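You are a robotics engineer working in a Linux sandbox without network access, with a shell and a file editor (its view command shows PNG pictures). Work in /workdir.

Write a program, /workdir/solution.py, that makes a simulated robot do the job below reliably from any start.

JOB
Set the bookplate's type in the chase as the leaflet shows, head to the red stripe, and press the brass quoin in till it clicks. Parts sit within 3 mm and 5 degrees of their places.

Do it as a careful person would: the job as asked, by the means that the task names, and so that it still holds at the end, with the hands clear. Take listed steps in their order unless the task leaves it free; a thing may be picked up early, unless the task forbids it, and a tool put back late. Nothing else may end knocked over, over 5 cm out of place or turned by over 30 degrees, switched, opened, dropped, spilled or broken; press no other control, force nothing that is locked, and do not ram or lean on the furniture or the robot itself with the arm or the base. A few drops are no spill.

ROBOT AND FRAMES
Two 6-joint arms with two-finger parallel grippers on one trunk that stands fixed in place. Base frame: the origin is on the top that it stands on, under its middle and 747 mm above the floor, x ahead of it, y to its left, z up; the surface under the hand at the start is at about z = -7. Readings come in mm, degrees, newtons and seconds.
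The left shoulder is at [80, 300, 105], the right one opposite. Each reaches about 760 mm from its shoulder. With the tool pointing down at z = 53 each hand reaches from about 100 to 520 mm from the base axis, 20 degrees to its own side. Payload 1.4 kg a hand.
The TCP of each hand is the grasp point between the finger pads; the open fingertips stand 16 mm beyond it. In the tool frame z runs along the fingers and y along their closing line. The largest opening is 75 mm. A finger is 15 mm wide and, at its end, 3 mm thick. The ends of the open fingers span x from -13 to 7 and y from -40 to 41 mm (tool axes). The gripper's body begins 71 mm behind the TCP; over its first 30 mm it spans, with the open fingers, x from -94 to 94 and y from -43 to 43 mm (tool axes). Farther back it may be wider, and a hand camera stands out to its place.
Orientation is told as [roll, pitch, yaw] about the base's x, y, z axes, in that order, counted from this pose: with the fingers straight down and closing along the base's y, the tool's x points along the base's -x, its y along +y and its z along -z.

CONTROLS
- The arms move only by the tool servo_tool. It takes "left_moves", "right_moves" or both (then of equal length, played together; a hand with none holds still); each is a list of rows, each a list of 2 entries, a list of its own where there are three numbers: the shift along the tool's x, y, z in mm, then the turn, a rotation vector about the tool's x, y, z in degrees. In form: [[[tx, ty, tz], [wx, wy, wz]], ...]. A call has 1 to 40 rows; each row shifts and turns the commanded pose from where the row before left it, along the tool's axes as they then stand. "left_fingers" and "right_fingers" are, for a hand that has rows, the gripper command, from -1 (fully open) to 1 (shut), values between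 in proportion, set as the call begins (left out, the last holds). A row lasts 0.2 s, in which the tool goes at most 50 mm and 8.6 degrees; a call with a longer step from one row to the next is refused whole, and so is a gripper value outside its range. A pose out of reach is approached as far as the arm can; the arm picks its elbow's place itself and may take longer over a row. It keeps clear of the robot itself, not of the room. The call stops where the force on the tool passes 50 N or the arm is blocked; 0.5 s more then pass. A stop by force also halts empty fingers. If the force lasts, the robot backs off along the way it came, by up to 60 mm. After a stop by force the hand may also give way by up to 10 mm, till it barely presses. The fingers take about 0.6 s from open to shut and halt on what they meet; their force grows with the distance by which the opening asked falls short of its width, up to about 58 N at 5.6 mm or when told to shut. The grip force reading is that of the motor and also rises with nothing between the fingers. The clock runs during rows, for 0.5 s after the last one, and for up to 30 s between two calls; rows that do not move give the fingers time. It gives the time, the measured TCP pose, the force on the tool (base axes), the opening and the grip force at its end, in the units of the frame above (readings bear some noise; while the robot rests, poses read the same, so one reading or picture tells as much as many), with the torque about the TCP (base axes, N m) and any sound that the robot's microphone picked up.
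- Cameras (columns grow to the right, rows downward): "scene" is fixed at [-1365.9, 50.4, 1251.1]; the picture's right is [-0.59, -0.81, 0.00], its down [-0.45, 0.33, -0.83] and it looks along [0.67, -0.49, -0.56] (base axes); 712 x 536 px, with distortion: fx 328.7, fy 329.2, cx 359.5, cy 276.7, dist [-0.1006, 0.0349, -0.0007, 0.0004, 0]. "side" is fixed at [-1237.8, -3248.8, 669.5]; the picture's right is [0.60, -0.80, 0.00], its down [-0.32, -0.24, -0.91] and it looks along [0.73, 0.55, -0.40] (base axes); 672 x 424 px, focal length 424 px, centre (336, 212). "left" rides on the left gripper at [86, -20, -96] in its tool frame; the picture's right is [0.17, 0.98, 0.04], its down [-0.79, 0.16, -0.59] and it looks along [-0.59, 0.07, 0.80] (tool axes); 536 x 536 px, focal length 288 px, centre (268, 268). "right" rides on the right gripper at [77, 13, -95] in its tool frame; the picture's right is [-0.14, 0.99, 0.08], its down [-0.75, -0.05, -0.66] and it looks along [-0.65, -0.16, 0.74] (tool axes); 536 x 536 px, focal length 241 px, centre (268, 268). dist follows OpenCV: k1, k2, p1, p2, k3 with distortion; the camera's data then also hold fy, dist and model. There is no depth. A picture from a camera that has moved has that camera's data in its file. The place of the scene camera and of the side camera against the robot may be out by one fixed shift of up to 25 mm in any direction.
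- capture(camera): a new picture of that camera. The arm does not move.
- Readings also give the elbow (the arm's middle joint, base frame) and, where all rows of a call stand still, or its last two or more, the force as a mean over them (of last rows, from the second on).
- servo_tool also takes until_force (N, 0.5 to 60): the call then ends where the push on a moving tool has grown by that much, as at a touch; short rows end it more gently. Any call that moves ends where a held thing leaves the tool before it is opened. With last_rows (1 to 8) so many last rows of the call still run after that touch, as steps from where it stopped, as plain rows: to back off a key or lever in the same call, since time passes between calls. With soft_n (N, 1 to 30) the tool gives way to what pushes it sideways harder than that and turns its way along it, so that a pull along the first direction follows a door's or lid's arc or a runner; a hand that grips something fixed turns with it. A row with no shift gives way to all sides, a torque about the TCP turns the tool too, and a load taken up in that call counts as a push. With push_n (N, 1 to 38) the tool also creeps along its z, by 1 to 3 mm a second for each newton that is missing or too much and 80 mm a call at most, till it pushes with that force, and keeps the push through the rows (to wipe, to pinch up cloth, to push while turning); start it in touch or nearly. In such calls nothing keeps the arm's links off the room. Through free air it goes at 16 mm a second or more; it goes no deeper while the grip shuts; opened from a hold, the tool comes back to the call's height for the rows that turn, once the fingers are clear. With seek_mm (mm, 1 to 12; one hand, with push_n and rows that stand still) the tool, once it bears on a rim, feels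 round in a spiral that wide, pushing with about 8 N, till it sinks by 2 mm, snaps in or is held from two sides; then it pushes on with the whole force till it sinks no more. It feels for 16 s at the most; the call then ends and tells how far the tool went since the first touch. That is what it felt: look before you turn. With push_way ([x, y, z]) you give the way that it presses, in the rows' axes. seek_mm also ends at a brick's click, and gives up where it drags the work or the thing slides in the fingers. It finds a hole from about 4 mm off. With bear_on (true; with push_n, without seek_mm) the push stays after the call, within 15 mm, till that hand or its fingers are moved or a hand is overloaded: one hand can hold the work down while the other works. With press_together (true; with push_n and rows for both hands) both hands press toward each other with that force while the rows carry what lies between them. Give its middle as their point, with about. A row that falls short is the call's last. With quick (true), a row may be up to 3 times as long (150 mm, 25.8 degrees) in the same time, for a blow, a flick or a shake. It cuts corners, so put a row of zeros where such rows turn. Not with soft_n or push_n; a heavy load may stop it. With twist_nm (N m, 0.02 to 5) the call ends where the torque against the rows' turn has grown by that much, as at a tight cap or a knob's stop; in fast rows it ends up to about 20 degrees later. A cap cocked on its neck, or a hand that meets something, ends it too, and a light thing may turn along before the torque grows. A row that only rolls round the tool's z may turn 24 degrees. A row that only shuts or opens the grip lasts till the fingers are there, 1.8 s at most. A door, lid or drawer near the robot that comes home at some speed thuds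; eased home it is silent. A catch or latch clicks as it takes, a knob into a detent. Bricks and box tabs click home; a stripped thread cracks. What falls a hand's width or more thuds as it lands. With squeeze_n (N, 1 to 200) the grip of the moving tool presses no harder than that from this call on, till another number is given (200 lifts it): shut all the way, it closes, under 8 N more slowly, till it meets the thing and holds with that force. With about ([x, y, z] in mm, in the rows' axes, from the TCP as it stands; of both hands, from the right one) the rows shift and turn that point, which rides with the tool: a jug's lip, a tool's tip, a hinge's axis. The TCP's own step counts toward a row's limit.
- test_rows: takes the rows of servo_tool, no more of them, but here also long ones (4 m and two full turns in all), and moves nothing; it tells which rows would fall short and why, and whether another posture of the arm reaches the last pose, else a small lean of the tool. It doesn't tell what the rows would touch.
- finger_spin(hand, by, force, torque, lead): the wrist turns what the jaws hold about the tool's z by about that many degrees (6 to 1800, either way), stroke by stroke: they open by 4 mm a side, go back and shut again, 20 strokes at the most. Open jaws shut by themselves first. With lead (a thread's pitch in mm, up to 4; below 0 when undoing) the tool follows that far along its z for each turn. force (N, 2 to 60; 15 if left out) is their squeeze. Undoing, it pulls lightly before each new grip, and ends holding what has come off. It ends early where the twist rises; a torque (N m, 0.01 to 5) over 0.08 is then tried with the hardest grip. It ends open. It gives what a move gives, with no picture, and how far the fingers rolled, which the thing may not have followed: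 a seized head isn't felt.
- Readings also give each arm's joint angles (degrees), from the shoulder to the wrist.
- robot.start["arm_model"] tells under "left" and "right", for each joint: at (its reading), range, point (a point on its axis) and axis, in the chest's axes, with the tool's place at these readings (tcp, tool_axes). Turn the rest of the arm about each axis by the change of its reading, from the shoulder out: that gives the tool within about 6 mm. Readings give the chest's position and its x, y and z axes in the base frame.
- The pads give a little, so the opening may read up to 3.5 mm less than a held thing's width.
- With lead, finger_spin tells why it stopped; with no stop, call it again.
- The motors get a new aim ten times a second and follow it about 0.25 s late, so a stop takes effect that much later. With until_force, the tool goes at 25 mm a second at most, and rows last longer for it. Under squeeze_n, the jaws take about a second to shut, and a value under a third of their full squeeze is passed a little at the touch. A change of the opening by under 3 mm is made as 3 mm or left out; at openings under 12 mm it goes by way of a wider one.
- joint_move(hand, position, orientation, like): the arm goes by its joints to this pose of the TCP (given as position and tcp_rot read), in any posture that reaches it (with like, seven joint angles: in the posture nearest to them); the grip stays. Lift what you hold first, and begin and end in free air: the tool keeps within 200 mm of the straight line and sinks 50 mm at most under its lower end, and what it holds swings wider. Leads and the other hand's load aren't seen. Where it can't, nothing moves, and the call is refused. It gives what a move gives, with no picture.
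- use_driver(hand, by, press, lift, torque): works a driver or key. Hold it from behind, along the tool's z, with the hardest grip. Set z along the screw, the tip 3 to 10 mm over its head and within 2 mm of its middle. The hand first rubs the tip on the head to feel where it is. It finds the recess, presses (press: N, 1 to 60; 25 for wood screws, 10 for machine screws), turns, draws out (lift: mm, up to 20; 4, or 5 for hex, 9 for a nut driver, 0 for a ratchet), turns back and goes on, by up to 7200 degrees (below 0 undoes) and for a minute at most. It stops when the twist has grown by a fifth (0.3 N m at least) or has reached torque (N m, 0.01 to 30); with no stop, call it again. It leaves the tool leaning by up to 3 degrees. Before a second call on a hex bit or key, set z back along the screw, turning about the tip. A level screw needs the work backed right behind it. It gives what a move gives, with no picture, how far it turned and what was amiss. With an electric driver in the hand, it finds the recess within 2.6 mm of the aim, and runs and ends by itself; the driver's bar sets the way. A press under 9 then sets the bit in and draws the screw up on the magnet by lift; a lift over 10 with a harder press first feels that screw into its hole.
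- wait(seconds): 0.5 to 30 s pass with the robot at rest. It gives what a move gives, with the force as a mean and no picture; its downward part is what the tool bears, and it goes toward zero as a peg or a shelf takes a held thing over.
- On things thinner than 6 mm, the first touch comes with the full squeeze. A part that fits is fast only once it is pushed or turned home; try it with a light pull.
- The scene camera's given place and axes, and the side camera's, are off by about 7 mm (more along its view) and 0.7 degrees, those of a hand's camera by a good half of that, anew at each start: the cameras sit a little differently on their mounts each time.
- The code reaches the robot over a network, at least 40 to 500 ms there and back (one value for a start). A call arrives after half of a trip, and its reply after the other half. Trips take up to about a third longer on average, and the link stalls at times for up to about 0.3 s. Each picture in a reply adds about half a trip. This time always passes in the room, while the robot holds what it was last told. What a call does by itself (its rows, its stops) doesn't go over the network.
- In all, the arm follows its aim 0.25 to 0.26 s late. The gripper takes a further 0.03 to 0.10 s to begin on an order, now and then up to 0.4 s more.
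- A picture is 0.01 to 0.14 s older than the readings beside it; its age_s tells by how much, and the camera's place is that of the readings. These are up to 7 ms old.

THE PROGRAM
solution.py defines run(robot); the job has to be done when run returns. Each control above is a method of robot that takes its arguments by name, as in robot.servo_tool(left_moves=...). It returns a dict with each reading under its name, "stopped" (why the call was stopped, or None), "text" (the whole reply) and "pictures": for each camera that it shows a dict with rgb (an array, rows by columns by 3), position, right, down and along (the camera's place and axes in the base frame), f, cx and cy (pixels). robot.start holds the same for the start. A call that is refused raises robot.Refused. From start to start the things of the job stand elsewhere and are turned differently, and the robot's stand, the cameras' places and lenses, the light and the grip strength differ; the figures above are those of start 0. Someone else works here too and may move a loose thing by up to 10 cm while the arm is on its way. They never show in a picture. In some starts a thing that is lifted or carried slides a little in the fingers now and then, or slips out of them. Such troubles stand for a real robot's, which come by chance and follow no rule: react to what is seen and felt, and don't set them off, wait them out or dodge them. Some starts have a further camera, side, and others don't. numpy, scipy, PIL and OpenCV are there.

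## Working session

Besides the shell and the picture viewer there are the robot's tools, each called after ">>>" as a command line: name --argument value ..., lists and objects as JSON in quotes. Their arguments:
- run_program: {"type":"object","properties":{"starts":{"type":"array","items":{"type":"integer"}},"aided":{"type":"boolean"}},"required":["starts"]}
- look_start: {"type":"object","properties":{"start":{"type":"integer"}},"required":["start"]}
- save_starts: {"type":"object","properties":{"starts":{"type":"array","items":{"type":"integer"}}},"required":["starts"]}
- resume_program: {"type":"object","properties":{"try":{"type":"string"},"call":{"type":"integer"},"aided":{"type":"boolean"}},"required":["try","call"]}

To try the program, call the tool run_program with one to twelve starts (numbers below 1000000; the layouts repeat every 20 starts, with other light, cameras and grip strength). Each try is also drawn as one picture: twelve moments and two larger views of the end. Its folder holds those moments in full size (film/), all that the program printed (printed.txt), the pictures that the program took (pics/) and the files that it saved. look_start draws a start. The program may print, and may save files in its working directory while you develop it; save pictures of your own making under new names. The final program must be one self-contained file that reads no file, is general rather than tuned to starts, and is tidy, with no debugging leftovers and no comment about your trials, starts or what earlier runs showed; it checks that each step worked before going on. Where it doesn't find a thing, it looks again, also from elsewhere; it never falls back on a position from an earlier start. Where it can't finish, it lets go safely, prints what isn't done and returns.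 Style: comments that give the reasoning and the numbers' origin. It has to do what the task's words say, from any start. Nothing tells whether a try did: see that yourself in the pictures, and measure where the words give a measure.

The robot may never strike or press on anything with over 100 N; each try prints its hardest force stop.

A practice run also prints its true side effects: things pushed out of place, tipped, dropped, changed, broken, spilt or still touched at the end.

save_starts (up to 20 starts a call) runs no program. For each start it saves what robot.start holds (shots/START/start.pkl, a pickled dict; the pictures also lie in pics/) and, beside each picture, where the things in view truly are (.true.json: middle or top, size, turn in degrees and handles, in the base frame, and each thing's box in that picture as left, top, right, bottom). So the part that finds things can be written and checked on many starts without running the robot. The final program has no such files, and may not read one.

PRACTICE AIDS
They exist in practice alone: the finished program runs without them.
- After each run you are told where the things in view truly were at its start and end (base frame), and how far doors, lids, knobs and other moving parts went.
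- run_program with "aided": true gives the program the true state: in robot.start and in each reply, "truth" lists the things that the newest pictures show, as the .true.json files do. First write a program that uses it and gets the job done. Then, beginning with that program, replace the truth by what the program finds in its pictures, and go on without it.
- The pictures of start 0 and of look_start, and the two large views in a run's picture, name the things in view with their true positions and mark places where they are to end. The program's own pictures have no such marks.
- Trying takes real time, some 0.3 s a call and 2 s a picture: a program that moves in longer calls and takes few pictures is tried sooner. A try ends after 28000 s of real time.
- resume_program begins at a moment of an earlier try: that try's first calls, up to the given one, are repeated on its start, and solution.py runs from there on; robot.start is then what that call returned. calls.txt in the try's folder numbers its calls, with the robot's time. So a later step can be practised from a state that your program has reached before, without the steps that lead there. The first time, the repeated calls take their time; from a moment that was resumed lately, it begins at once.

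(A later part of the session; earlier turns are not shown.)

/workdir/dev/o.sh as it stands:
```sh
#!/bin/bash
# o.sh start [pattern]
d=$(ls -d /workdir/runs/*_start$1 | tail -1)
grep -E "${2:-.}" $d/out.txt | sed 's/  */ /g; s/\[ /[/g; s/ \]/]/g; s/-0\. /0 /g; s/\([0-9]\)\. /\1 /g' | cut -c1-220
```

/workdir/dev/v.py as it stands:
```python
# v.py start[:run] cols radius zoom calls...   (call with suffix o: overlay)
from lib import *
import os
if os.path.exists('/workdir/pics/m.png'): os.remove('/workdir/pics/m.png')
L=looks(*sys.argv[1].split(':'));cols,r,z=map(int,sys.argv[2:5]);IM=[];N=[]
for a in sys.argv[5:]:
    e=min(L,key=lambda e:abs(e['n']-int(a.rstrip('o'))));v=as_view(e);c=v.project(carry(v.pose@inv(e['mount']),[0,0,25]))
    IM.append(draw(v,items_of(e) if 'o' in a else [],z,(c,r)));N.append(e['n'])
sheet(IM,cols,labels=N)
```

```bash
cd /workdir; dev/o.sh 112 '^ *[0-9]|line' | grep -vE "took|see " | tail -48; dev/o.sh 103 '^ *[0-9]' | grep -vE "took" | tail -42
```

```text
 81 164 slip [-0.6 0.2 2.2 -0.4 -1.8 -0.4] 0.43 0.46 30.6
 84 169 at [5.4 -7.8 39.7 0 -0.8 -0.2] lag [-1 0.1 -1.1]
 86 172 at [5.2 -7 26.8 0.4 -0.7 -0.1] lag [-0.6 -0.6 -0.8]
 90 178 slip [-3.6 0.1 4.5 0 1.7 -0.4] 0.44 0.44 30.6
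 90 178 at [-0.6 -6.8 -0.3 0.5 -0.7 -0.] lag [-0.6 -1.2 -2.3]
 94 184 forme star -1.1 -6.2 0 (0.7) X -0.8 -7.7 -0 (0.7) E -0.6 -6.3 -0 (0.7)
 94 184 plan star right 0.48 take 0.12 goal
107 207 at [0 -8.5 37.6 -0.1 0.5 -0.1] lag [1.6 -0.6 -1.1]
109 209 at [2.5 -8.2 27.5 -0.1 0.5 -0.1] lag [0.8 0 -1.4]
113 215 at [-0.6 -8.7 -0.1 0.1 -0.6 -0.2] lag [-1.3 -1.5 -2.]
117 221 forme star -1.2 -6.2 0 (0.7) X -0.8 -7.8 -0 (0.7) E -0.8 -6.6 -0 (0.7) star -0.7 -8.9 -0 (0.8)
117 221 plan reglet right 1.81 take 1.6 goal
129 241 at [2.4 -16.9 36.8 -0.4 0.1 -0.2] lag [-0.3 -0.4 0.9]
131 244 at [-0.3 -16.8 24.5 -0.3 0.4 -0.1] lag [0.6 1 1.3]
133 246 at [-0.2 -14.1 25.3 -0.1 0.4 0.1] lag [-0.1 0 0.8]
136 251 at [-0.5 -2.4 14.6 -0.9 0.5 0.3] lag [0.8 3.8 0.3]
139 255 at [2.9 -5.4 16.8 0.5 -3.8 -0.1] lag [0 -1.2 2.]
143 261 slip [-0.9 -0.1 1.3 0.1 0.6 -0.2] 0.87 0.93 7.1
143 261 at [-0.4 -5.8 6.4 0.1 -0.7 -0.] lag [-2.1 -1.3 0.]
146 264 at [-0.3 -6.2 -0.3 -0.2 -0.2 -0.2] lag [-0.6 -1 -2.1]
150 270 forme star -0.6 -2.9 1 (0.8) X 0.0 -0.2 0 (0.7) E 0.2 -0.3 0 (0.7) star 0.3 -2.4 0 (0.7) reglet -0.5 -7.0 -0 (0.9)
150 270 push reglet right 1 0.37
157 280 pushed [-0.1 2.1 0.1] [-0.19 -0.43 -0.26]
161 286 forme star -0.5 -0.3 -0 (0.8) X 0.1 -0.2 -0 (0.6) E 0.2 -0.2 0 (0.6) star 0.4 -0.3 0 (0.8) reglet -0.4 -0.2 -0 (0.8)
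161 286 plan S right 1.36 take 0.08 [280 -170.]
171 302 put [0.07 0.52 0.47 1.03 0.94]
179 318 plan S right 0.21 take 0.07 goal
192 338 slip [0.1 0 1.3 0.4 -2.6 0.1] 0.62 0.68 30.9
192 338 at [4.8 -6.6 38.6 -0.1 0.1 -0.3] lag [-2.4 -2.3 -0.3]
194 340 slip [0.1 0 1.2 0.3 -2.6 0.2] 0.61 0.67 30.9
194 340 at [4 -7 27.9 -0.2 0.2 -0.1] lag [-0.9 -2.5 -1.7]
198 346 slip [1.7 -0.2 0.3 0.3 -4.2 0.] 0.54 0.64 30.9
198 346 at [-0.7 -9.1 -0.1 -0.4 -0.6 -0.5] lag [-1.7 -1.4 -2.3]
202 352 forme star -0.5 -0.1 -0 (0.8) X 0.1 -0.1 0 (0.6) E 0.3 -0.1 0 (0.7) star 0.4 -0.3 0 (0.9) reglet -0.6 0.1 0 (0.8) S -0.6 -10.3 0 (0.8)
202 352 plan I left 0.46 take 0.14 goal
217 384 at [4.1 -7.9 39.6 -0.4 -0.8 -0.6] lag [-0.9 0.7 -1.8]
219 387 at [3.6 -8.4 27.6 -0.2 -0.8 -0.3] lag [-0.9 0.3 -1.6]
223 393 slip [-3.5 0.1 4 -0.1 1.4 -0.1] 0.44 0.48 30.6
223 393 at [-0.4 -8 0.2 -0.6 -0.6 -0.1] lag [-1.9 -0.3 -3.]
227 399 forme X 0.0 -0.0 -0 (0.6) E 0.1 -0.0 1 (0.6) star 0.4 -0.3 0 (0.8) reglet -0.5 -1.2 -0 (0.7) S -0.6 -10.2 -0 (0.8) I -0.3 -7.1 0 (0.7)
227 399 plan R left 0.92 take 0.46 goal
239 415 Traceback (most recent call last):
 File "solution.py", line 1751, in run
 File "solution.py", line 1740, in work
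 File "solution.py", line 1633, in fetch
 File "solution.py", line 1594, in take
 File "solution.py", line 749, in move
 File "solution.py", line 722, in follow
138 280 plan reglet right 1.09 take 0.78 goal
140 286 see reglet True [-0.3 -0.2 0 0 0 0.1] 0.72
150 304 at [4.5 -15.8 37.2 0 -0.3 -0.3] lag [0.6 0.3 -0.2]
152 306 at [-0.1 -12.9 28.8 0 -0.3 -0.5] lag [0.8 0.4 -0.1]
155 312 at [-0.5 -3.3 17.4 -1.6 -0.7 -0.4] lag [0 5.4 -0.1]
158 316 at [2.6 -5.9 20.1 0.1 -4.1 0.2] lag [0.8 -0.8 -0.]
162 323 at [-0.7 -6.2 6.9 0.2 -0.8 0.1] lag [-1.2 0 0.6]
165 327 at [-0.7 -6.9 0.2 0.1 -0.5 -0.1] lag [-0.2 0.4 -2.4]
169 334 forme star -0.6 -2.3 -0 (0.8) X 0.1 -0.4 -1 (0.7) E 0.8 -0.3 -0 (0.7) star 1.0 -2.1 0 (0.8) reglet -0.3 -8.4 -0 (1.0)
169 334 push reglet right 5 0.22
176 344 pushed [-0.5 4.7 0.8] [0.63 -1.31 -0.56]
180 351 forme star -0.7 0.0 -0 (0.8) X 0.1 0.1 -0 (0.7) E 0.9 0.1 -0 (0.5) star 1.0 0.1 0 (0.7) reglet -0.0 -0.0 0 (0.8)
180 351 plan S left 0.38 take 0.34 goal
183 362 see S True [0.4 0.1 0 0 0 0.2] 0.76
192 376 at [2.2 -7.8 39 0.1 1.3 -0.] lag [-0.6 0.3 -0.8]
194 379 at [2.6 -7.9 29.3 0.3 0.2 0.] lag [-0.1 0.2 -0.9]
198 385 slip [1.9 0.1 0.2 0.1 -4.4 -0.2] 0.57 0.68 35.1
198 385 at [-0.4 -7.3 0.7 0.7 -1.1 0.2] lag [-2.4 -0.2 -3.3]
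202 392 forme star -0.5 0.1 -0 (0.8) X 0.1 0.1 0 (0.6) E 0.9 0.1 -0 (1.0) star 1.0 0.1 0 (0.8) reglet -0.2 -0.1 -0 (0.8) S -0.4 -8.2 1 (0.8)
202 392 plan I right 0.31 take 0.22 goal
205 402 see I True [-0.1 0.3 0 0 0 179.7] 0.71
212 412 slip [1.7 0.1 3.2 -0.2 2.7 -0.1] 0.47 0.56 35.1
215 421 slip [1.7 0.1 3.1 -0.3 2.5 -0.1] 0.5 0.6 35.1
215 421 at [5.5 -8.8 36.3 0.4 -0.9 0.1] lag [-0.9 0.2 0.]
217 423 slip [1.7 0.1 3.1 -0.2 2.4 -0.] 0.51 0.6 35.1
217 423 at [5.2 -6.6 29.3 0.3 -0.8 -0.] lag [-0.7 -0.3 -0.5]
221 430 at [1 -8.5 0.1 -0.2 -0.9 0.5] lag [-2.7 1 -2.7]
225 436 forme X 0.3 -0.3 -0 (0.6) E 1.0 -0.4 -0 (0.6) star 1.2 -0.5 -0 (0.6) reglet 0.0 -0.7 -0 (0.8) S -0.7 -8.3 -0 (0.7) I 0.9 -7.9 1 (0.7)
225 436 plan R right 1.21 take 0.03 [330 -20.]
227 442 see R True [-0.2 -0.1 0 0 0 0.1] 0.84
236 456 put [0.06 0.47 0.5 0.93 1.05]
244 473 plan R left 0.12 take 0.08 goal
247 484 see R True [-0.7 1.7 0 0 0 0.4] 0.86
256 499 slip [-0.6 0.1 2 0.1 -1.4 -0.2] 0.61 0.68 35.1
256 499 at [4.2 -7.8 39.2 0.6 0.2 0.3] lag [-0.4 -0.3 -0.8]
258 501 slip [-0.3 0.1 1.5 0.2 -1.4 -0.1] 0.62 0.68 35.1
258 501 at [5.2 -8.9 30.6 0.6 0.1 -0.] lag [-0.2 0.3 -1.9]
262 508 at [-0.6 -8.1 0.3 0.8 -0.6 -0.2] lag [-2 0 -3.2]
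266 514 forme E 0.8 -0.0 -0 (0.7) star 1.2 -0.5 -0 (0.8) reglet -0.2 -0.2 0 (0.7) S -0.8 -8.4 0 (0.8) I -0.6 -7.6 0 (0.6) R -0.4 -8.1 0 (0.7)
266 514 plan B right 0.7 take 0.41 goal
269 525 see B True [-0.3 0 0 0 0 -0.2] 0.59
269 525 Traceback (most recent call last):
```

```bash
cd /workdir/dev; python3 v.py 112 3 64 4 136 90o 223o; cp ../pics/m.png ../pics/a.png;  python3 v.py 103 3 64 4 155 215o 198o; cp ../pics/m.png ../pics/b.png; python3 v.py 103 3 128 2 269 266o 155o; python3 -c "
import cv2,numpy as np
cv2.imwrite('../pics/m.png',np.vstack([cv2.imread('../pics/%s.png'%n) for n in 'abm']))"
```

```text
(no output)
```

View /workdir/pics/m.png

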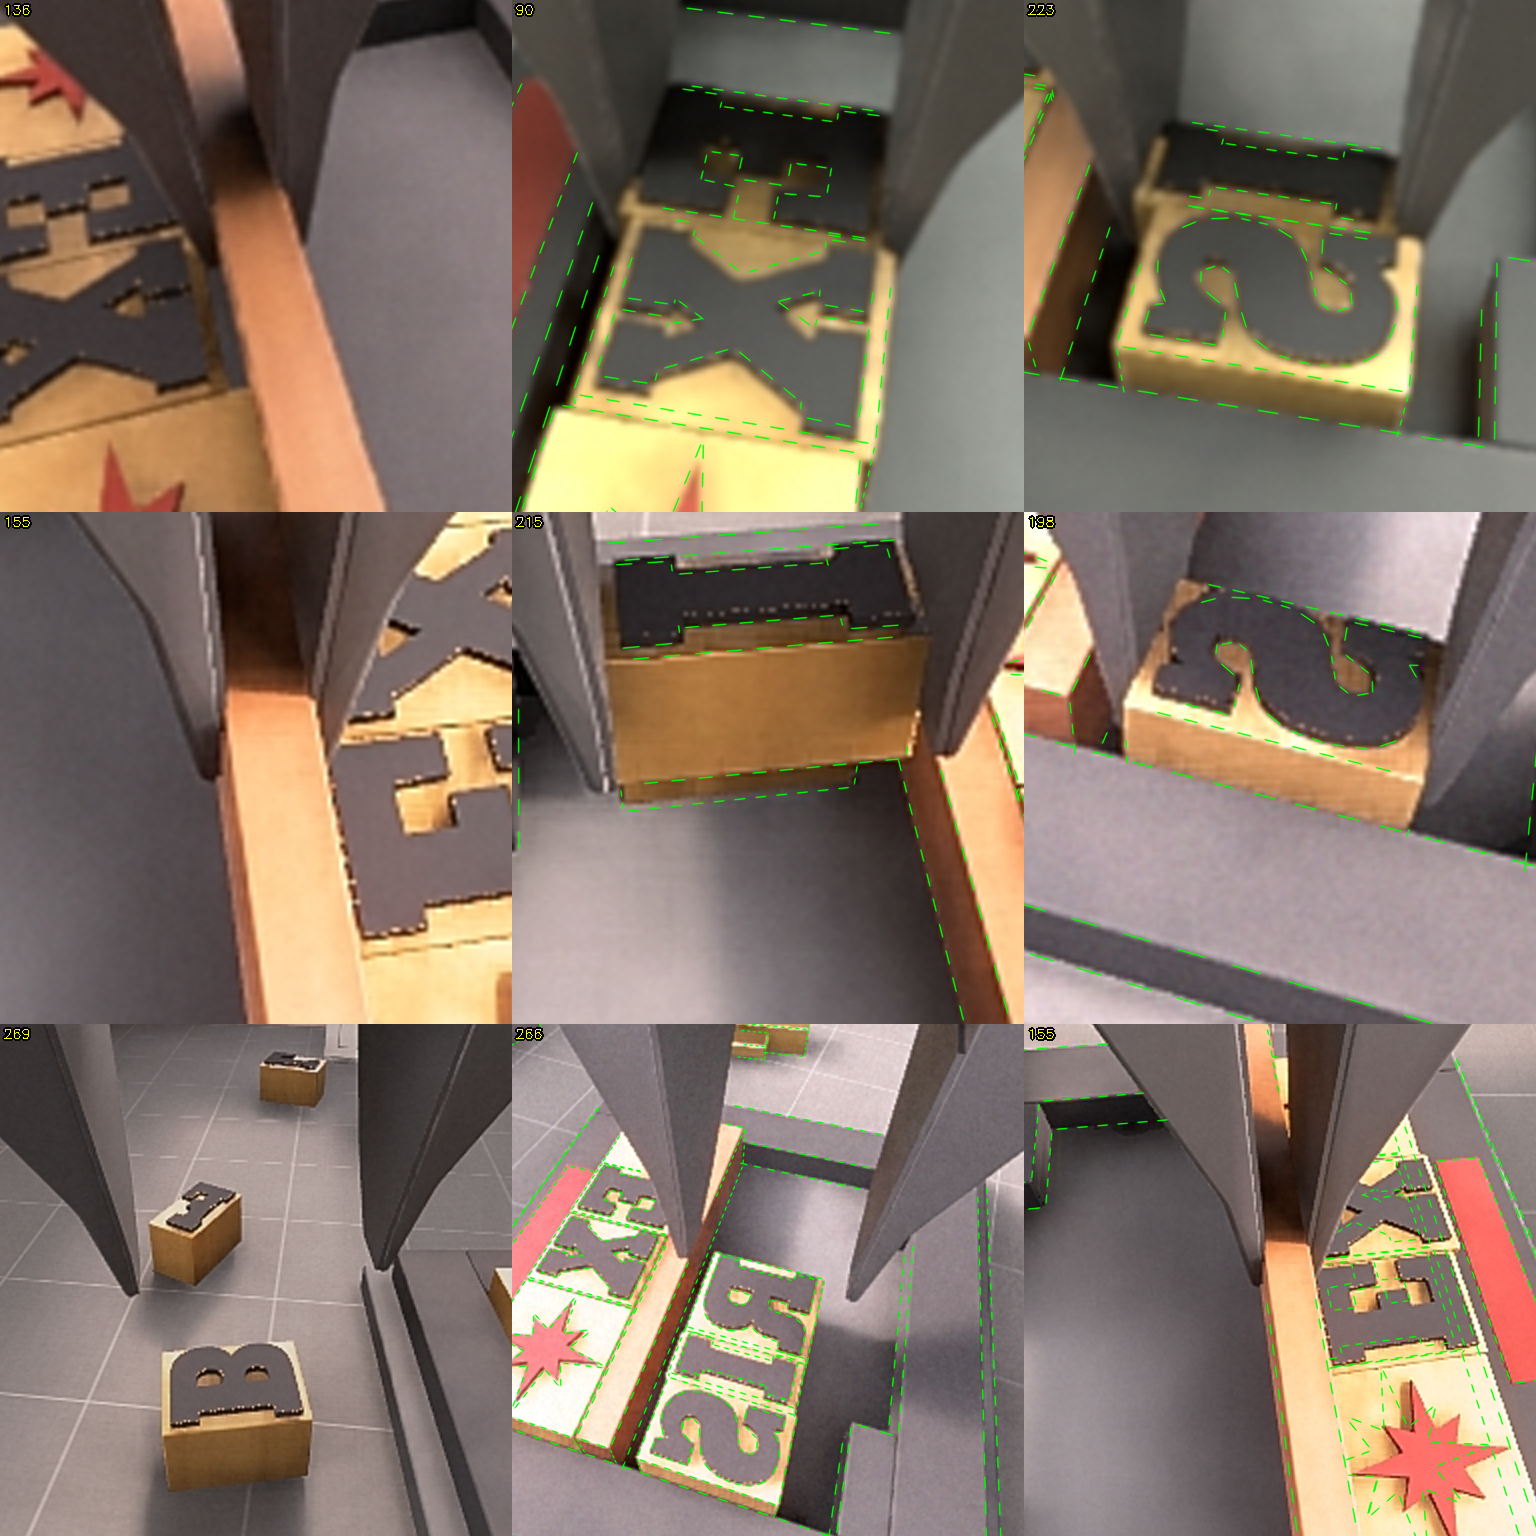

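```bash
cd /workdir; wc -l dev/src/*; cat dev/src/10_geometry* dev/src/20_view* dev/src/30_edges*
```

```text
  156 dev/src/10_geometry.py
  190 dev/src/20_view.py
  167 dev/src/30_edges.py
  145 dev/src/40_hand.py
  184 dev/src/50_arm.py
  166 dev/src/60_parts.py
  146 dev/src/70_find.py
   54 dev/src/80_room.py
  194 dev/src/85_plan.py
  352 dev/src/90_job.py
 1754 total
import collections
import copy
import functools
import itertools

import cv2
import numpy as np
from scipy import fft, ndimage
from scipy.optimize import least_squares
from scipy.spatial.transform import Rotation


class Trouble(Exception):
    """A step did not work. Whoever catches this looks again and tries anew."""


# ======================================================================================
# Poses: 4 x 4 matrices, mm and degrees. "World" is the base frame with z = 0 on the mat.
# ======================================================================================

def turn(axis, degrees):
    """Turn about x (0), y (1) or z (2); an array of angles gives an array of poses."""
    angle = np.radians(degrees)
    pose = np.zeros(np.shape(angle) + (4, 4))
    i, j = (axis + 1) % 3, (axis + 2) % 3
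    pose[..., 3, 3] = pose[..., axis, axis] = 1
    pose[..., i, i] = pose[..., j, j] = np.cos(angle)
    pose[..., j, i] = np.sin(angle)
    pose[..., i, j] = -pose[..., j, i]
    return pose


def shift(x=0.0, y=0.0, z=0.0):
    pose = np.eye(4)
    pose[:3, 3] = x, y, z
    return pose


def flat(x, y, z, yaw):
    return shift(x, y, z) @ turn(2, yaw)


def from_vector(vector):
    """Pose from a shift (3 numbers) and a rotation vector (3 numbers)."""
    pose = shift(*vector[:3])
    pose[:3, :3] = cv2.Rodrigues(np.radians(np.asarray(vector[3:6], float)))[0]
    return pose


def to_vector(pose):
    return np.r_[pose[:3, 3], Rotation.from_matrix(pose[:3, :3]).as_rotvec(degrees=True)]


inv = np.linalg.inv


def norm(vectors):
    return np.linalg.norm(vectors, axis=-1)


def carry(pose, points):
    """Points given in the pose's own axes, expressed in its parent's."""
    return np.asarray(points, float) @ pose[:3, :3].T + pose[:3, 3]


def yaw_of(pose):
    return np.degrees(np.arctan2(pose[1, 0], pose[0, 0]))


def wrap(value, period=360.0):
    return (value + period / 2) % period - period / 2


def apart(a, b):
    """Distance and angle between two poses."""
    step = to_vector(inv(a) @ b)
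    return norm(step[:3]), norm(step[3:])


def between(a, b, mm, degrees):
    """Poses along the straight way from a to b (without a), in steps no longer than given."""
    step = to_vector(inv(a) @ b)
    count = int(max(1, np.ceil(norm(step[:3]) / mm), np.ceil(norm(step[3:]) / degrees)))
    return [a @ from_vector(step * (i + 1) / count) for i in range(count)]


# ======================================================================================
# Kinematics. The lengths are those of robot.start["arm_model"] with the upper arm
# upright, the forearm level and the tool down. Both arms use the same signs here.
# ======================================================================================

SIDE = {"left": 1, "right": -1}
TOOL_DOWN = np.diag([-1.0, 1.0, -1.0, 1.0])
SHOULDER_OUT, UPPER_ARM, FOREARM, WRIST_LINK = 20.0, 264.0, (245.0, 0.0, 60.0), 74.0
WRIST_TO_TCP = (-44.0, 0.0, -166.3)
# The ranges of arm_model, less a degree; the first joint never needs to face backward.
JOINT_RANGE = np.array([[-135, 135], [-87, 117], [15, 174], [-87, 87], [-87, 87], [-117, 117]], float)


def foot_of(side):
    return np.array([60.0, 300.0 * SIDE[side], 105.0])


def link_poses(side, joints):
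    """Frames at shoulder, elbow, both wrist joints and TCP, for one or many postures."""
    q = np.moveaxis(np.asarray(joints, float), -1, 0)
    shoulder = shift(*foot_of(side)) @ turn(2, q[0]) @ shift(SHOULDER_OUT) @ turn(1, q[1])
    elbow = shoulder @ shift(z=UPPER_ARM) @ turn(1, q[2] - 90)
    pitch = elbow @ shift(*FOREARM) @ turn(1, q[3] - 90)
    wrist = pitch @ shift(z=-WRIST_LINK) @ turn(0, q[4])
    return shoulder, elbow, pitch, wrist, wrist @ turn(2, q[5]) @ shift(*WRIST_TO_TCP) @ TOOL_DOWN


def forward(side, joints):
    return link_poses(side, joints)[-1]


def inverse(side, pose):
    """The elbow-up posture for one or many TCP poses. Where the arm is too short it comes
    out stretched straight, which is beyond the elbow's range."""
    hand = pose @ TOOL_DOWN
    wrist = (hand @ inv(shift(*WRIST_TO_TCP)))[..., :3, 3] - foot_of(side)
    swing = np.arctan2(wrist[..., 1], wrist[..., 0])
    rest = turn(2, -np.degrees(swing)) @ hand
    lean = np.arctan2(rest[..., 0, 2], rest[..., 2, 2])
    tilt = np.arcsin(np.clip(-rest[..., 1, 2], -1, 1))
    spin = np.arctan2(rest[..., 1, 0], rest[..., 1, 1])
    out = norm(wrist[..., :2]) - SHOULDER_OUT + WRIST_LINK * np.sin(lean)
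    up = wrist[..., 2] + WRIST_LINK * np.cos(lean)
    fore = norm(FOREARM)
    span = np.clip(np.hypot(out, up), 20, UPPER_ARM + fore - 0.01)
    shoulder = np.arctan2(out, up) - np.arccos((UPPER_ARM**2 + span**2 - fore**2) / (2 * UPPER_ARM * span))
    elbow = np.arccos((span**2 - UPPER_ARM**2 - fore**2) / (2 * UPPER_ARM * fore)) + np.arctan2(FOREARM[2], FOREARM[0])
    return np.degrees(np.stack([swing, shoulder, elbow, lean - shoulder - elbow + np.pi, tilt, spin], -1))


def joint_room(joints):
    """Degrees left to the nearest joint limit; below zero out of reach."""
    return np.minimum(joints - JOINT_RANGE[:, 0], JOINT_RANGE[:, 1] - joints).min(-1)


def gravity_torque(side, joints):
    """Weight's torque (N m) on joints 2 to 5. The masses are rough: the calibration
    fits a factor to each torque."""
    frames = link_poses(side, joints)
    at = [frame[..., :3, 3] for frame in frames[:4]]
    hand = at[3] - 70 * frames[3][..., :3, 2]
    lumps = [(1.3, (at[0] + at[1]) / 2), (1.0, (at[1] + at[2]) / 2), (0.9, at[3]), (0.8, hand)]
    torques = []
    for joint in range(4):
        axis = frames[joint][..., :3, 1 if joint < 3 else 0]
        lever = sum(mass * (centre - at[joint]) for mass, centre in lumps[joint:])
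        torques.append((lever[..., 0] * axis[..., 1] - lever[..., 1] * axis[..., 0]) * 0.00981)
    return np.stack(torques, -1)


# ======================================================================================
# Pictures, and the cutting mat's grid as a measuring target
# ======================================================================================

# The grey mat is ruled in 13 by 19 cells over 680 by 960 mm (measured against the arms' travel).
GRID_PITCH = np.array([680 / 13, 960 / 19])
GRID_HEIGHT = 0.6  # things stand this much lower than the ruling seems to lie


class View:
    """One picture. `pose` is the camera's (x right, y down, z along) in the world."""

    def __init__(self, picture):
        self.rgb = np.ascontiguousarray(picture["rgb"], np.uint8)
        self.focal = float(picture["f"])
        self.centre = np.array([picture["cx"], picture["cy"]], float) - 0.5  # counted in pixel middles
        self.size = np.array(self.rgb.shape[1::-1])
        u, _, v = np.linalg.svd(np.c_[picture["right"], picture["down"], picture["along"]])
        self.told_pose = shift(*picture["position"])
        self.told_pose[:3, :3] = u @ v
        self.pose = self.told_pose
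        self.open_sight = np.ones(self.rgb.shape[:2], np.uint8)  # 0 where the own hand hides the room
        self.tint = np.zeros(2)  # the hue in which this camera shows the grey mat
        self.pieces, self.piece_hues = line_pieces(self.rgb)
        self.on_grid = False

    @property
    def eye(self):
        return self.pose[:3, 3]

    def project(self, points):
        local = (np.asarray(points, float) - self.eye) @ self.pose[:3, :3]
        return local[..., :2] / np.maximum(local[..., 2:], 1.0) * self.focal + self.centre

    def rays(self, pixels):
        """Directions in the camera's own axes."""
        slope = (np.asarray(pixels, float) - self.centre) / self.focal
        return np.concatenate([slope, np.ones(slope.shape[:-1] + (1,))], -1)

    def on_plane(self, pixels, height):
        rays = self.rays(pixels) @ self.pose[:3, :3].T
        return self.eye + rays * ((height - self.eye[2]) / np.minimum(rays[..., 2:], -1e-3))

    def shows(self, points, border=3):
        """Which points lie inside the picture and are not behind the own hand."""
        pixels = self.project(points)
        inside = ((pixels > border) & (pixels < self.size - 1 - border)).all(-1)
        index = np.clip(np.round(pixels), 0, self.size - 1).astype(int)
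        return inside & (self.open_sight[index[..., 1], index[..., 0]] > 0)


def sample(image, pixels):
    """Image values at an array (rows, columns, 2) of pixel positions."""
    where = np.clip(pixels, -1e4, 1e4).astype(np.float32)
    return cv2.remap(image, where, None, cv2.INTER_LINEAR, borderMode=cv2.BORDER_REPLICATE)


def hue(rgb):
    """Red against green and green against blue, as logarithms: these hardly change with the light."""
    levels = np.log(np.float32(rgb) + 12)
    return levels[..., :2] - levels[..., 1:]


def ridge_points(rgb):
    """Pixels on thin light lines with the same ground to either side: mask, exact places, normals."""
    grey = cv2.GaussianBlur(np.log(rgb.mean(2, dtype=np.float32) + 20), (0, 0), 1.1)
    first, second = np.float32([[-0.5, 0, 0.5]]), np.float32([[1, -2, 1]])
    gx, gy, xx, yy = (cv2.filter2D(grey, -1, k) for k in (first, first.T, second, second.T))
    xy = cv2.filter2D(gx, -1, first.T)
    a, b = (cv2.GaussianBlur(v, (0, 0), 1.0) for v in (yy - xx, -2 * xy))
    angle = 0.5 * np.arctan2(b, a)
    nx, ny = np.cos(angle), np.sin(angle)
    bend = -(xx * nx * nx + 2 * xy * nx * ny + yy * ny * ny)
    to_crest = (gx * nx + gy * ny) / np.maximum(bend, 1e-6)
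    pixels, normal = np.dstack(np.indices(grey.shape)[::-1]), np.dstack([nx, ny])
    one, other = sample(grey, pixels - 3.5 * normal), sample(grey, pixels + 3.5 * normal)
    rise = grey - np.maximum(one, other)
    # The thresholds lie just over the grain; the lines are 3 to 20 % lighter than the mat.
    mask = ((bend > 0.003) & (abs(to_crest) < 0.7) & (rise > 0.012)
            & (abs(one - other) < 0.03 + 0.5 * rise) & (np.hypot(a, b) > 0.0015))
    mask[:4] = mask[-4:] = mask[:, :4] = mask[:, -4:] = False
    return mask, pixels + to_crest[..., None] * normal, angle


def line_pieces(rgb):
    """Straight pieces of thin light lines, as (count, 2 ends, 2) pixels, and their hues."""
    mask, places, angle = ridge_points(rgb)
    runs = []
    for direction in np.arange(8) * np.pi / 8:
        alike = mask & (np.cos(2 * (angle - direction)) > 0.72)
        _, labels, stats, _ = cv2.connectedComponentsWithStats(alike.astype(np.uint8))
        for label in 1 + np.nonzero(stats[1:, 4] >= 12)[0]:
            x, y, w, h = stats[label, :4]
            rows, columns = np.nonzero(labels[y:y + h, x:x + w] == label)
            runs.append((rows + y, columns + x))
    used = np.zeros(mask.shape, bool)
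    pieces, colours = [], []
    for run in sorted(runs, key=lambda r: -len(r[0])):
        if used[run].mean() > 0.3:
            continue
        middle = places[run].mean(0)
        spread, axes = np.linalg.eigh(np.cov((places[run] - middle).T))
        half = np.sqrt(3 * spread[1]) * axes[:, 1]
        if spread[0] < 0.35**2 and norm(half) > 5.5:
            used[run] = True
            pieces.append([middle - half, middle + half])
            colours.append(rgb[run].mean(0))
    return np.reshape(pieces, (-1, 2, 2)), hue(np.reshape(colours, (-1, 3)))


def steep_pieces(view, pose):
    """Rays to the ends of the grey line pieces that the camera looks down on, and their lengths.
    (The green mat next door has a ruling of its own, and wood has a grain.)"""
    rays = view.rays(view.pieces)
    steep = ((rays @ pose[2, :3]) / norm(rays)).max(1, initial=-1) < -0.35
    steep &= norm((view.piece_hues - view.tint) / [0.12, 0.25]) < 1
    steep &= view.open_sight[tuple(np.round(view.pieces.mean(1)).astype(int).T[::-1])] > 0
    return rays[steep], norm(view.pieces[steep, 0] - view.pieces[steep, 1])


def search_grid(view, guess):
    """A first camera pose in the grid's axes, from a guess that may be 8 degrees and a
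    fifth of the height out. It holds but for quarter turns and whole cells; of those it
    takes the nearest to the guess."""
    rays, length = steep_pieces(view, guess)
    if len(rays) < 8:
        return None
    planes = np.cross(rays[:, 0], rays[:, 1])
    planes /= norm(planes)[:, None]
    # With the right tilt all lines run along two directions that are square to each other.
    best = (0.0, guess)
    for a, b in itertools.product(np.arange(-8.0, 8.1), repeat=2):
        tilted = from_vector([0, 0, 0, a, b, 0]) @ guess
        heading = np.degrees(np.arctan2(planes @ tilted[1, :3], planes @ tilted[0, :3]))
        votes = np.exp(-(wrap(heading[:, None] - heading, 90) / 1.2) ** 2) @ length
        if votes.max() > best[0]:
            best = (votes.max(), turn(2, -wrap(heading[votes.argmax()], 90)) @ tilted)
    normals = planes @ best[1][:3, :3].T
    family, each = (abs(normals[:, 1]) > abs(normals[:, 0])).astype(int), np.arange(len(rays))
    fair = abs(normals[each, 1 - family]) < 0.04

    def askew(vector):
        return ((normals @ from_vector(np.r_[0, 0, 0, vector])[:3, :3].T)[each, 1 - family] * length)[fair]

    fix = least_squares(lambda v: np.r_[askew(v), 0.1 * v], np.zeros(3), loss="cauchy", f_scale=0.3).x
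    pose = from_vector(np.r_[0, 0, 0, fix]) @ best[1]
    # At the right height the lines repeat with the pitch; their phase gives the position.
    world = rays @ pose[:3, :3].T
    slope = (world[each, :, family] / -world[..., 2]).mean(1)
    heights = guess[2, 3] * np.arange(0.8, 1.2, 0.002)
    waves = np.array([(length * fair * (family == k)) @ np.exp(2j * np.pi * np.outer(slope, heights) / GRID_PITCH[k])
                      for k in (0, 1)])
    peak = abs(waves).sum(0).argmax()
    phase = -np.angle(waves[:, peak]) / (2 * np.pi) * GRID_PITCH
    pose[:3, 3] = *(guess[:2, 3] + wrap(phase - guess[:2, 3], GRID_PITCH)), heights[peak]
    return pose


def refine_on_grid(view, start, trust):
    """Camera pose in the grid's axes from a start within a few mm, and the length of the
    lines that bear it out (pixels, in the poorer direction). `trust` is the start's
    spread (mm, degrees); it decides where the lines leave something open."""
    rays, length = steep_pieces(view, start)
    if len(rays) < 6:
        return start, 0.0
    each, pose = np.arange(len(rays)), start
    stiffness = 1 / np.repeat(trust, 3) ** 2
    for scale in (6.0, 3.0, 1.5, 0.8, 0.4, 0.3, 0.3):  # pixels; narrowing sheds the strays
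        world = rays @ pose[:3, :3].T
        ends = pose[:2, 3] + world[..., :2] * (pose[2, 3] / -world[..., 2:])
        family = abs(ends[:, 0] - ends[:, 1]).argmin(1)
        line = np.round(ends[each, :, family].mean(1) / GRID_PITCH[family]) * GRID_PITCH[family]
        # Each line spans a plane with the eye; a piece's ends should lie in it.
        plane = np.zeros((len(rays), 3))
        plane[each, family], plane[:, 2] = pose[2, 3], line - pose[family, 3]
        pixels = (view.focal / norm(plane @ pose[:3, :2]))[:, None]
        miss = (world * plane[:, None]).sum(2) * pixels
        by_shift = np.zeros(world.shape)
        by_shift[each, :, family], by_shift[..., 2] = -world[..., 2], world[each, :, family]
        slopes = np.concatenate([by_shift, np.radians(np.cross(world, plane[:, None]))], 2) * pixels[..., None]
        # A piece of 30 pixels is placed to about 0.2 pixels.
        weight = length / 30 / (1 + (miss**2).max(1) / scale**2) ** 2 / max(0.2, scale / 3) ** 2
        moved = np.r_[pose[:3, 3] - start[:3, 3], to_vector(pose @ inv(start))[3:]]
        step = np.linalg.solve(np.einsum("n,nki,nkj->ij", weight, slopes, slopes) + np.diag(stiffness),
                               -np.einsum("n,nki,nk->i", weight, slopes, miss) - stiffness * moved)
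        pose = shift(*pose[:3, 3]) @ from_vector(step) @ shift(*-pose[:3, 3]) @ pose
    good = abs(miss).max(1) < 0.7
    return pose, min(length[good & (family == k)].sum() for k in (0, 1))


# ======================================================================================
# Wire models and how they are fitted to a picture's edges
# ======================================================================================

class Shape:
    """Edges cut into short pieces, with the solid boxes that can hide them.

    A row of `pieces` holds five vectors: middle, half length, the normals of the two faces
    that meet there (seen if one of them is), and the way to the darker side (zero: unknown).
    """

    def __init__(self):
        self.pieces = np.zeros((0, 5, 3))
        self.boxes = np.zeros((0, 2, 3))

    def line(self, a, b, faces=((0, 0, 1), (0, 0, 1)), dark=(0, 0, 0), step=4.0):
        a, b = np.array(a, float), np.array(b, float)
        count = max(1, round(norm(b - a) / step))
        rows = np.zeros((count, 5, 3))
        rows[:, 0] = a + np.outer((np.arange(count) + 0.5) / count, b - a)
        rows[:, 1:] = (b - a) / count / 2, *faces, dark
        self.pieces = np.concatenate([self.pieces, rows])
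        return self

    def solid(self, low, high):
        self.boxes = np.concatenate([self.boxes, [[low, high]]])
        return self

    def box(self, low, high, step=4.0):
        ends, unit = np.array([low, high], float), np.eye(3)
        for along, (m, n) in itertools.product(range(3), itertools.product((0, 1), repeat=2)):
            i, j = (along + 1) % 3, (along + 2) % 3
            edge = ends.copy()
            edge[:, i], edge[:, j] = ends[m, i], ends[n, j]
            self.line(*edge, faces=(unit[i] * (2 * m - 1), unit[j] * (2 * n - 1)), step=step)
        return self.solid(low, high)

    def scaled(self, factor):
        other = Shape()
        other.pieces, other.boxes = self.pieces.copy(), self.boxes * factor
        other.pieces[:, :2] *= factor
        return other


def hidden_by(boxes, pose, points, eye):
    """Which points the boxes (in `pose`) hide from the eye. The boxes are shrunk by 0.2 mm
    so that they do not hide their own edges."""
    back = inv(pose)
    start = carry(back, points)[:, None]
    way = carry(back, eye) - start + 1e-9
    one, other = (boxes[:, 0] + 0.2 - start) / way, (boxes[:, 1] - 0.2 - start) / way
    enters, leaves = np.minimum(one, other).max(2), np.maximum(one, other).min(2)
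    return ((enters < leaves) & (leaves > 0) & (enters < 1)).any(1)


def visible_pieces(view, shape, pose, others=()):
    """The shape's pieces that this view shows; `others` are (shape, pose) that may hide them."""
    sight = carry(inv(pose), view.eye) - shape.pieces[:, 0]
    facing = np.einsum("nfk,nk->nf", shape.pieces[:, 2:4], sight) / norm(sight)[:, None]
    pieces = shape.pieces[facing.max(1) > 0.08]
    points = carry(pose, pieces[:, 0])
    seen = view.shows(points)
    for solid, place in ((shape, pose), *others):
        seen &= ~hidden_by(solid.boxes, place, points, view.eye)
    return pieces[seen]


def edge_candidates(view, pieces, pose, reach):
    """Across each piece, the four clearest edges within `reach` pixels.
    Gives the pieces' pixels, their normals, the edges' offsets and their clearness (0 to 1)."""
    middle = view.project(carry(pose, pieces[:, 0]))
    half = view.project(carry(pose, pieces[:, 0] + pieces[:, 1])) - middle
    normal = half[:, ::-1] * [1, -1] / np.maximum(norm(half), 1e-6)[:, None]
    across, along = np.arange(-reach - 2, reach + 2.1, 0.5), np.linspace(-0.8, 0.8, 5)
    spots = (middle[:, None, None] + along[:, None, None] * half[:, None, None]
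             + across[:, None] * normal[:, None, None])
    profile = sample(view.rgb, spots.reshape(len(pieces), -1, 2)).reshape(len(pieces), 5, -1, 3).mean(1)
    slope = 2 * ndimage.gaussian_filter1d(profile, 1.3, axis=1, order=1, mode="nearest")
    steepness = norm(slope) / np.sqrt(3)
    darker = np.sign(((view.project(carry(pose, pieces[:, 0] + pieces[:, 4])) - middle) * normal).sum(1))
    contrast = steepness / (profile.mean(2) + 25)
    # A slope of 1.5 % a pixel stands clear of the grain. Sharpening leaves weaker false
    # edges two pixels beside a strong one; the second factor takes those down.
    clear = contrast**2 / (contrast**2 + 0.015**2)
    clear *= (steepness / (ndimage.maximum_filter1d(steepness, 11, axis=1) + 1e-6)) ** 2
    clear *= slope.sum(2) * darker[:, None] <= 0
    before, here, after = steepness[:, :-2], steepness[:, 1:-1], steepness[:, 2:]
    clear = clear[:, 1:-1] * ((here > before) & (here >= after))
    offset = across[1:-1] + 0.25 * np.clip((after - before) / np.maximum(2 * here - before - after, 1e-6), -1, 1)
    best = np.argsort(-clear, axis=1)[:, :4]
    return middle, normal, np.take_along_axis(offset, best, 1), np.take_along_axis(clear, best, 1)


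class Fit:
    """A fitted pose and size factor, the share of the edge pieces that found an edge, and their number."""

    def __init__(self, pose, size, score, count):
        self.pose, self.size, self.score, self.count = pose, size, score, count


def fit_edges(views, shape, guess, spread, reach=4.0, others=()):
    """Fit a shape's pose to the edges in one or more views.

    `spread` tells how far the guess may be out: shifts and turns in the shape's own axes,
    then the size (0.01 is 1 %). Each piece is drawn to all edges near it, the more the
    nearer, within a window that narrows; so a wrong edge beside the right one does no harm.
    """
    spread = np.maximum(np.asarray(spread, float), 1e-5)
    state, score, count = np.zeros(7), 0.0, 0

    def posed(vector):
        return guess @ from_vector(vector) @ np.diag([1 + vector[6]] * 3 + [1])

    for window in (reach, min(reach, 2.0)):
        pose, found = posed(state), []
        for view in views:
            pieces = visible_pieces(view, shape, pose, others)
            if len(pieces):
                middle, normal, offset, clear = edge_candidates(view, pieces, pose, window)
                slopes = [((view.project(carry(posed(state + 1e-3 * unit), pieces[:, 0])) - middle) * normal).sum(1)
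                          for unit in np.eye(7)]
                found.append((np.transpose(slopes) * 1e3, offset, clear))
        if not found:
            return Fit(guess, 1.0, 0.0, 0)
        slopes, offset, clear = (np.concatenate(column) for column in zip(*found))
        step = np.zeros(7)
        for width in np.geomspace(0.6 * window, 0.45, 12):
            pull = clear * np.exp(-0.5 * ((offset - (slopes @ step)[:, None]) / width) ** 2)
            pull /= (pull.sum(1, keepdims=True) + 0.25) * width**2  # 0.25: the odds that the edge is not there
            step = np.linalg.solve((slopes.T * pull.sum(1)) @ slopes + np.diag(spread**-2.0),
                                   slopes.T @ (pull * offset).sum(1) - state / spread**2)
        state = state + step
        hits = (clear * np.exp(-0.5 * ((offset - (slopes @ step)[:, None]) / 0.7) ** 2)).max(1)
        score, count = hits.mean(), len(hits)
    return Fit(guess @ from_vector(state), 1 + state[6], score, count)


def edge_field(rgb, blur, knee):
    """Edges as vectors of twice their normal's angle, so that light-to-dark and dark-to-light
    add up. Their length levels off at 1 beyond a slope of `knee` (share of the brightness a pixel)."""
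    levels = cv2.GaussianBlur(np.log(rgb.astype(np.float32) + 20), (0, 0), blur)
    gx, gy = cv2.Sobel(levels, -1, 1, 0) / 8, cv2.Sobel(levels, -1, 0, 1) / 8
    xx, yy, xy = (gx * gx).mean(2), (gy * gy).mean(2), (gx * gy).mean(2)
    return np.dstack([xx - yy, 2 * xy]) / np.sqrt((xx + yy + 1e-9) * (xx + yy + knee**2))[..., None]


def search_edges(view, shape, guess, spans, others=()):
    """Of the poses round a guess, the one whose edges match the view best. `spans` tells how far
    to go each way: shifts (in steps of 1 mm) and turns (of 1.5 mm at the shape's ends), in its own axes."""
    pieces = visible_pieces(view, shape, guess, others)
    if len(pieces) < 6:
        return guess
    steps = np.repeat([1.0, np.degrees(1.5 / abs(shape.pieces[:, 0]).max())], 3)
    ticks = [np.arange(-n, n + 1) * step for n, step in zip(np.ceil(spans / steps), steps)]
    shifts = np.array(list(itertools.product(*ticks[:3]))) @ guess[:3, :3].T
    field, best = edge_field(view.rgb, 1.0, 0.04), (-np.inf, guess)
    for turns in itertools.product(*ticks[3:]):
        pose = guess @ from_vector((0, 0, 0) + turns)
        points = carry(pose, pieces[:, 0])
        along = view.project(points + pieces[:, 1] @ pose[:3, :3].T) - view.project(points)
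        twice = 2 * np.arctan2(along[:, 0], -along[:, 1])
        match = (sample(field, view.project(points + shifts[:, None])) * np.c_[np.cos(twice), np.sin(twice)]).sum((1, 2))
        if match.max() > best[0]:
            best = (match.max(), shift(*shifts[match.argmax()]) @ pose)
    return best[1]
```

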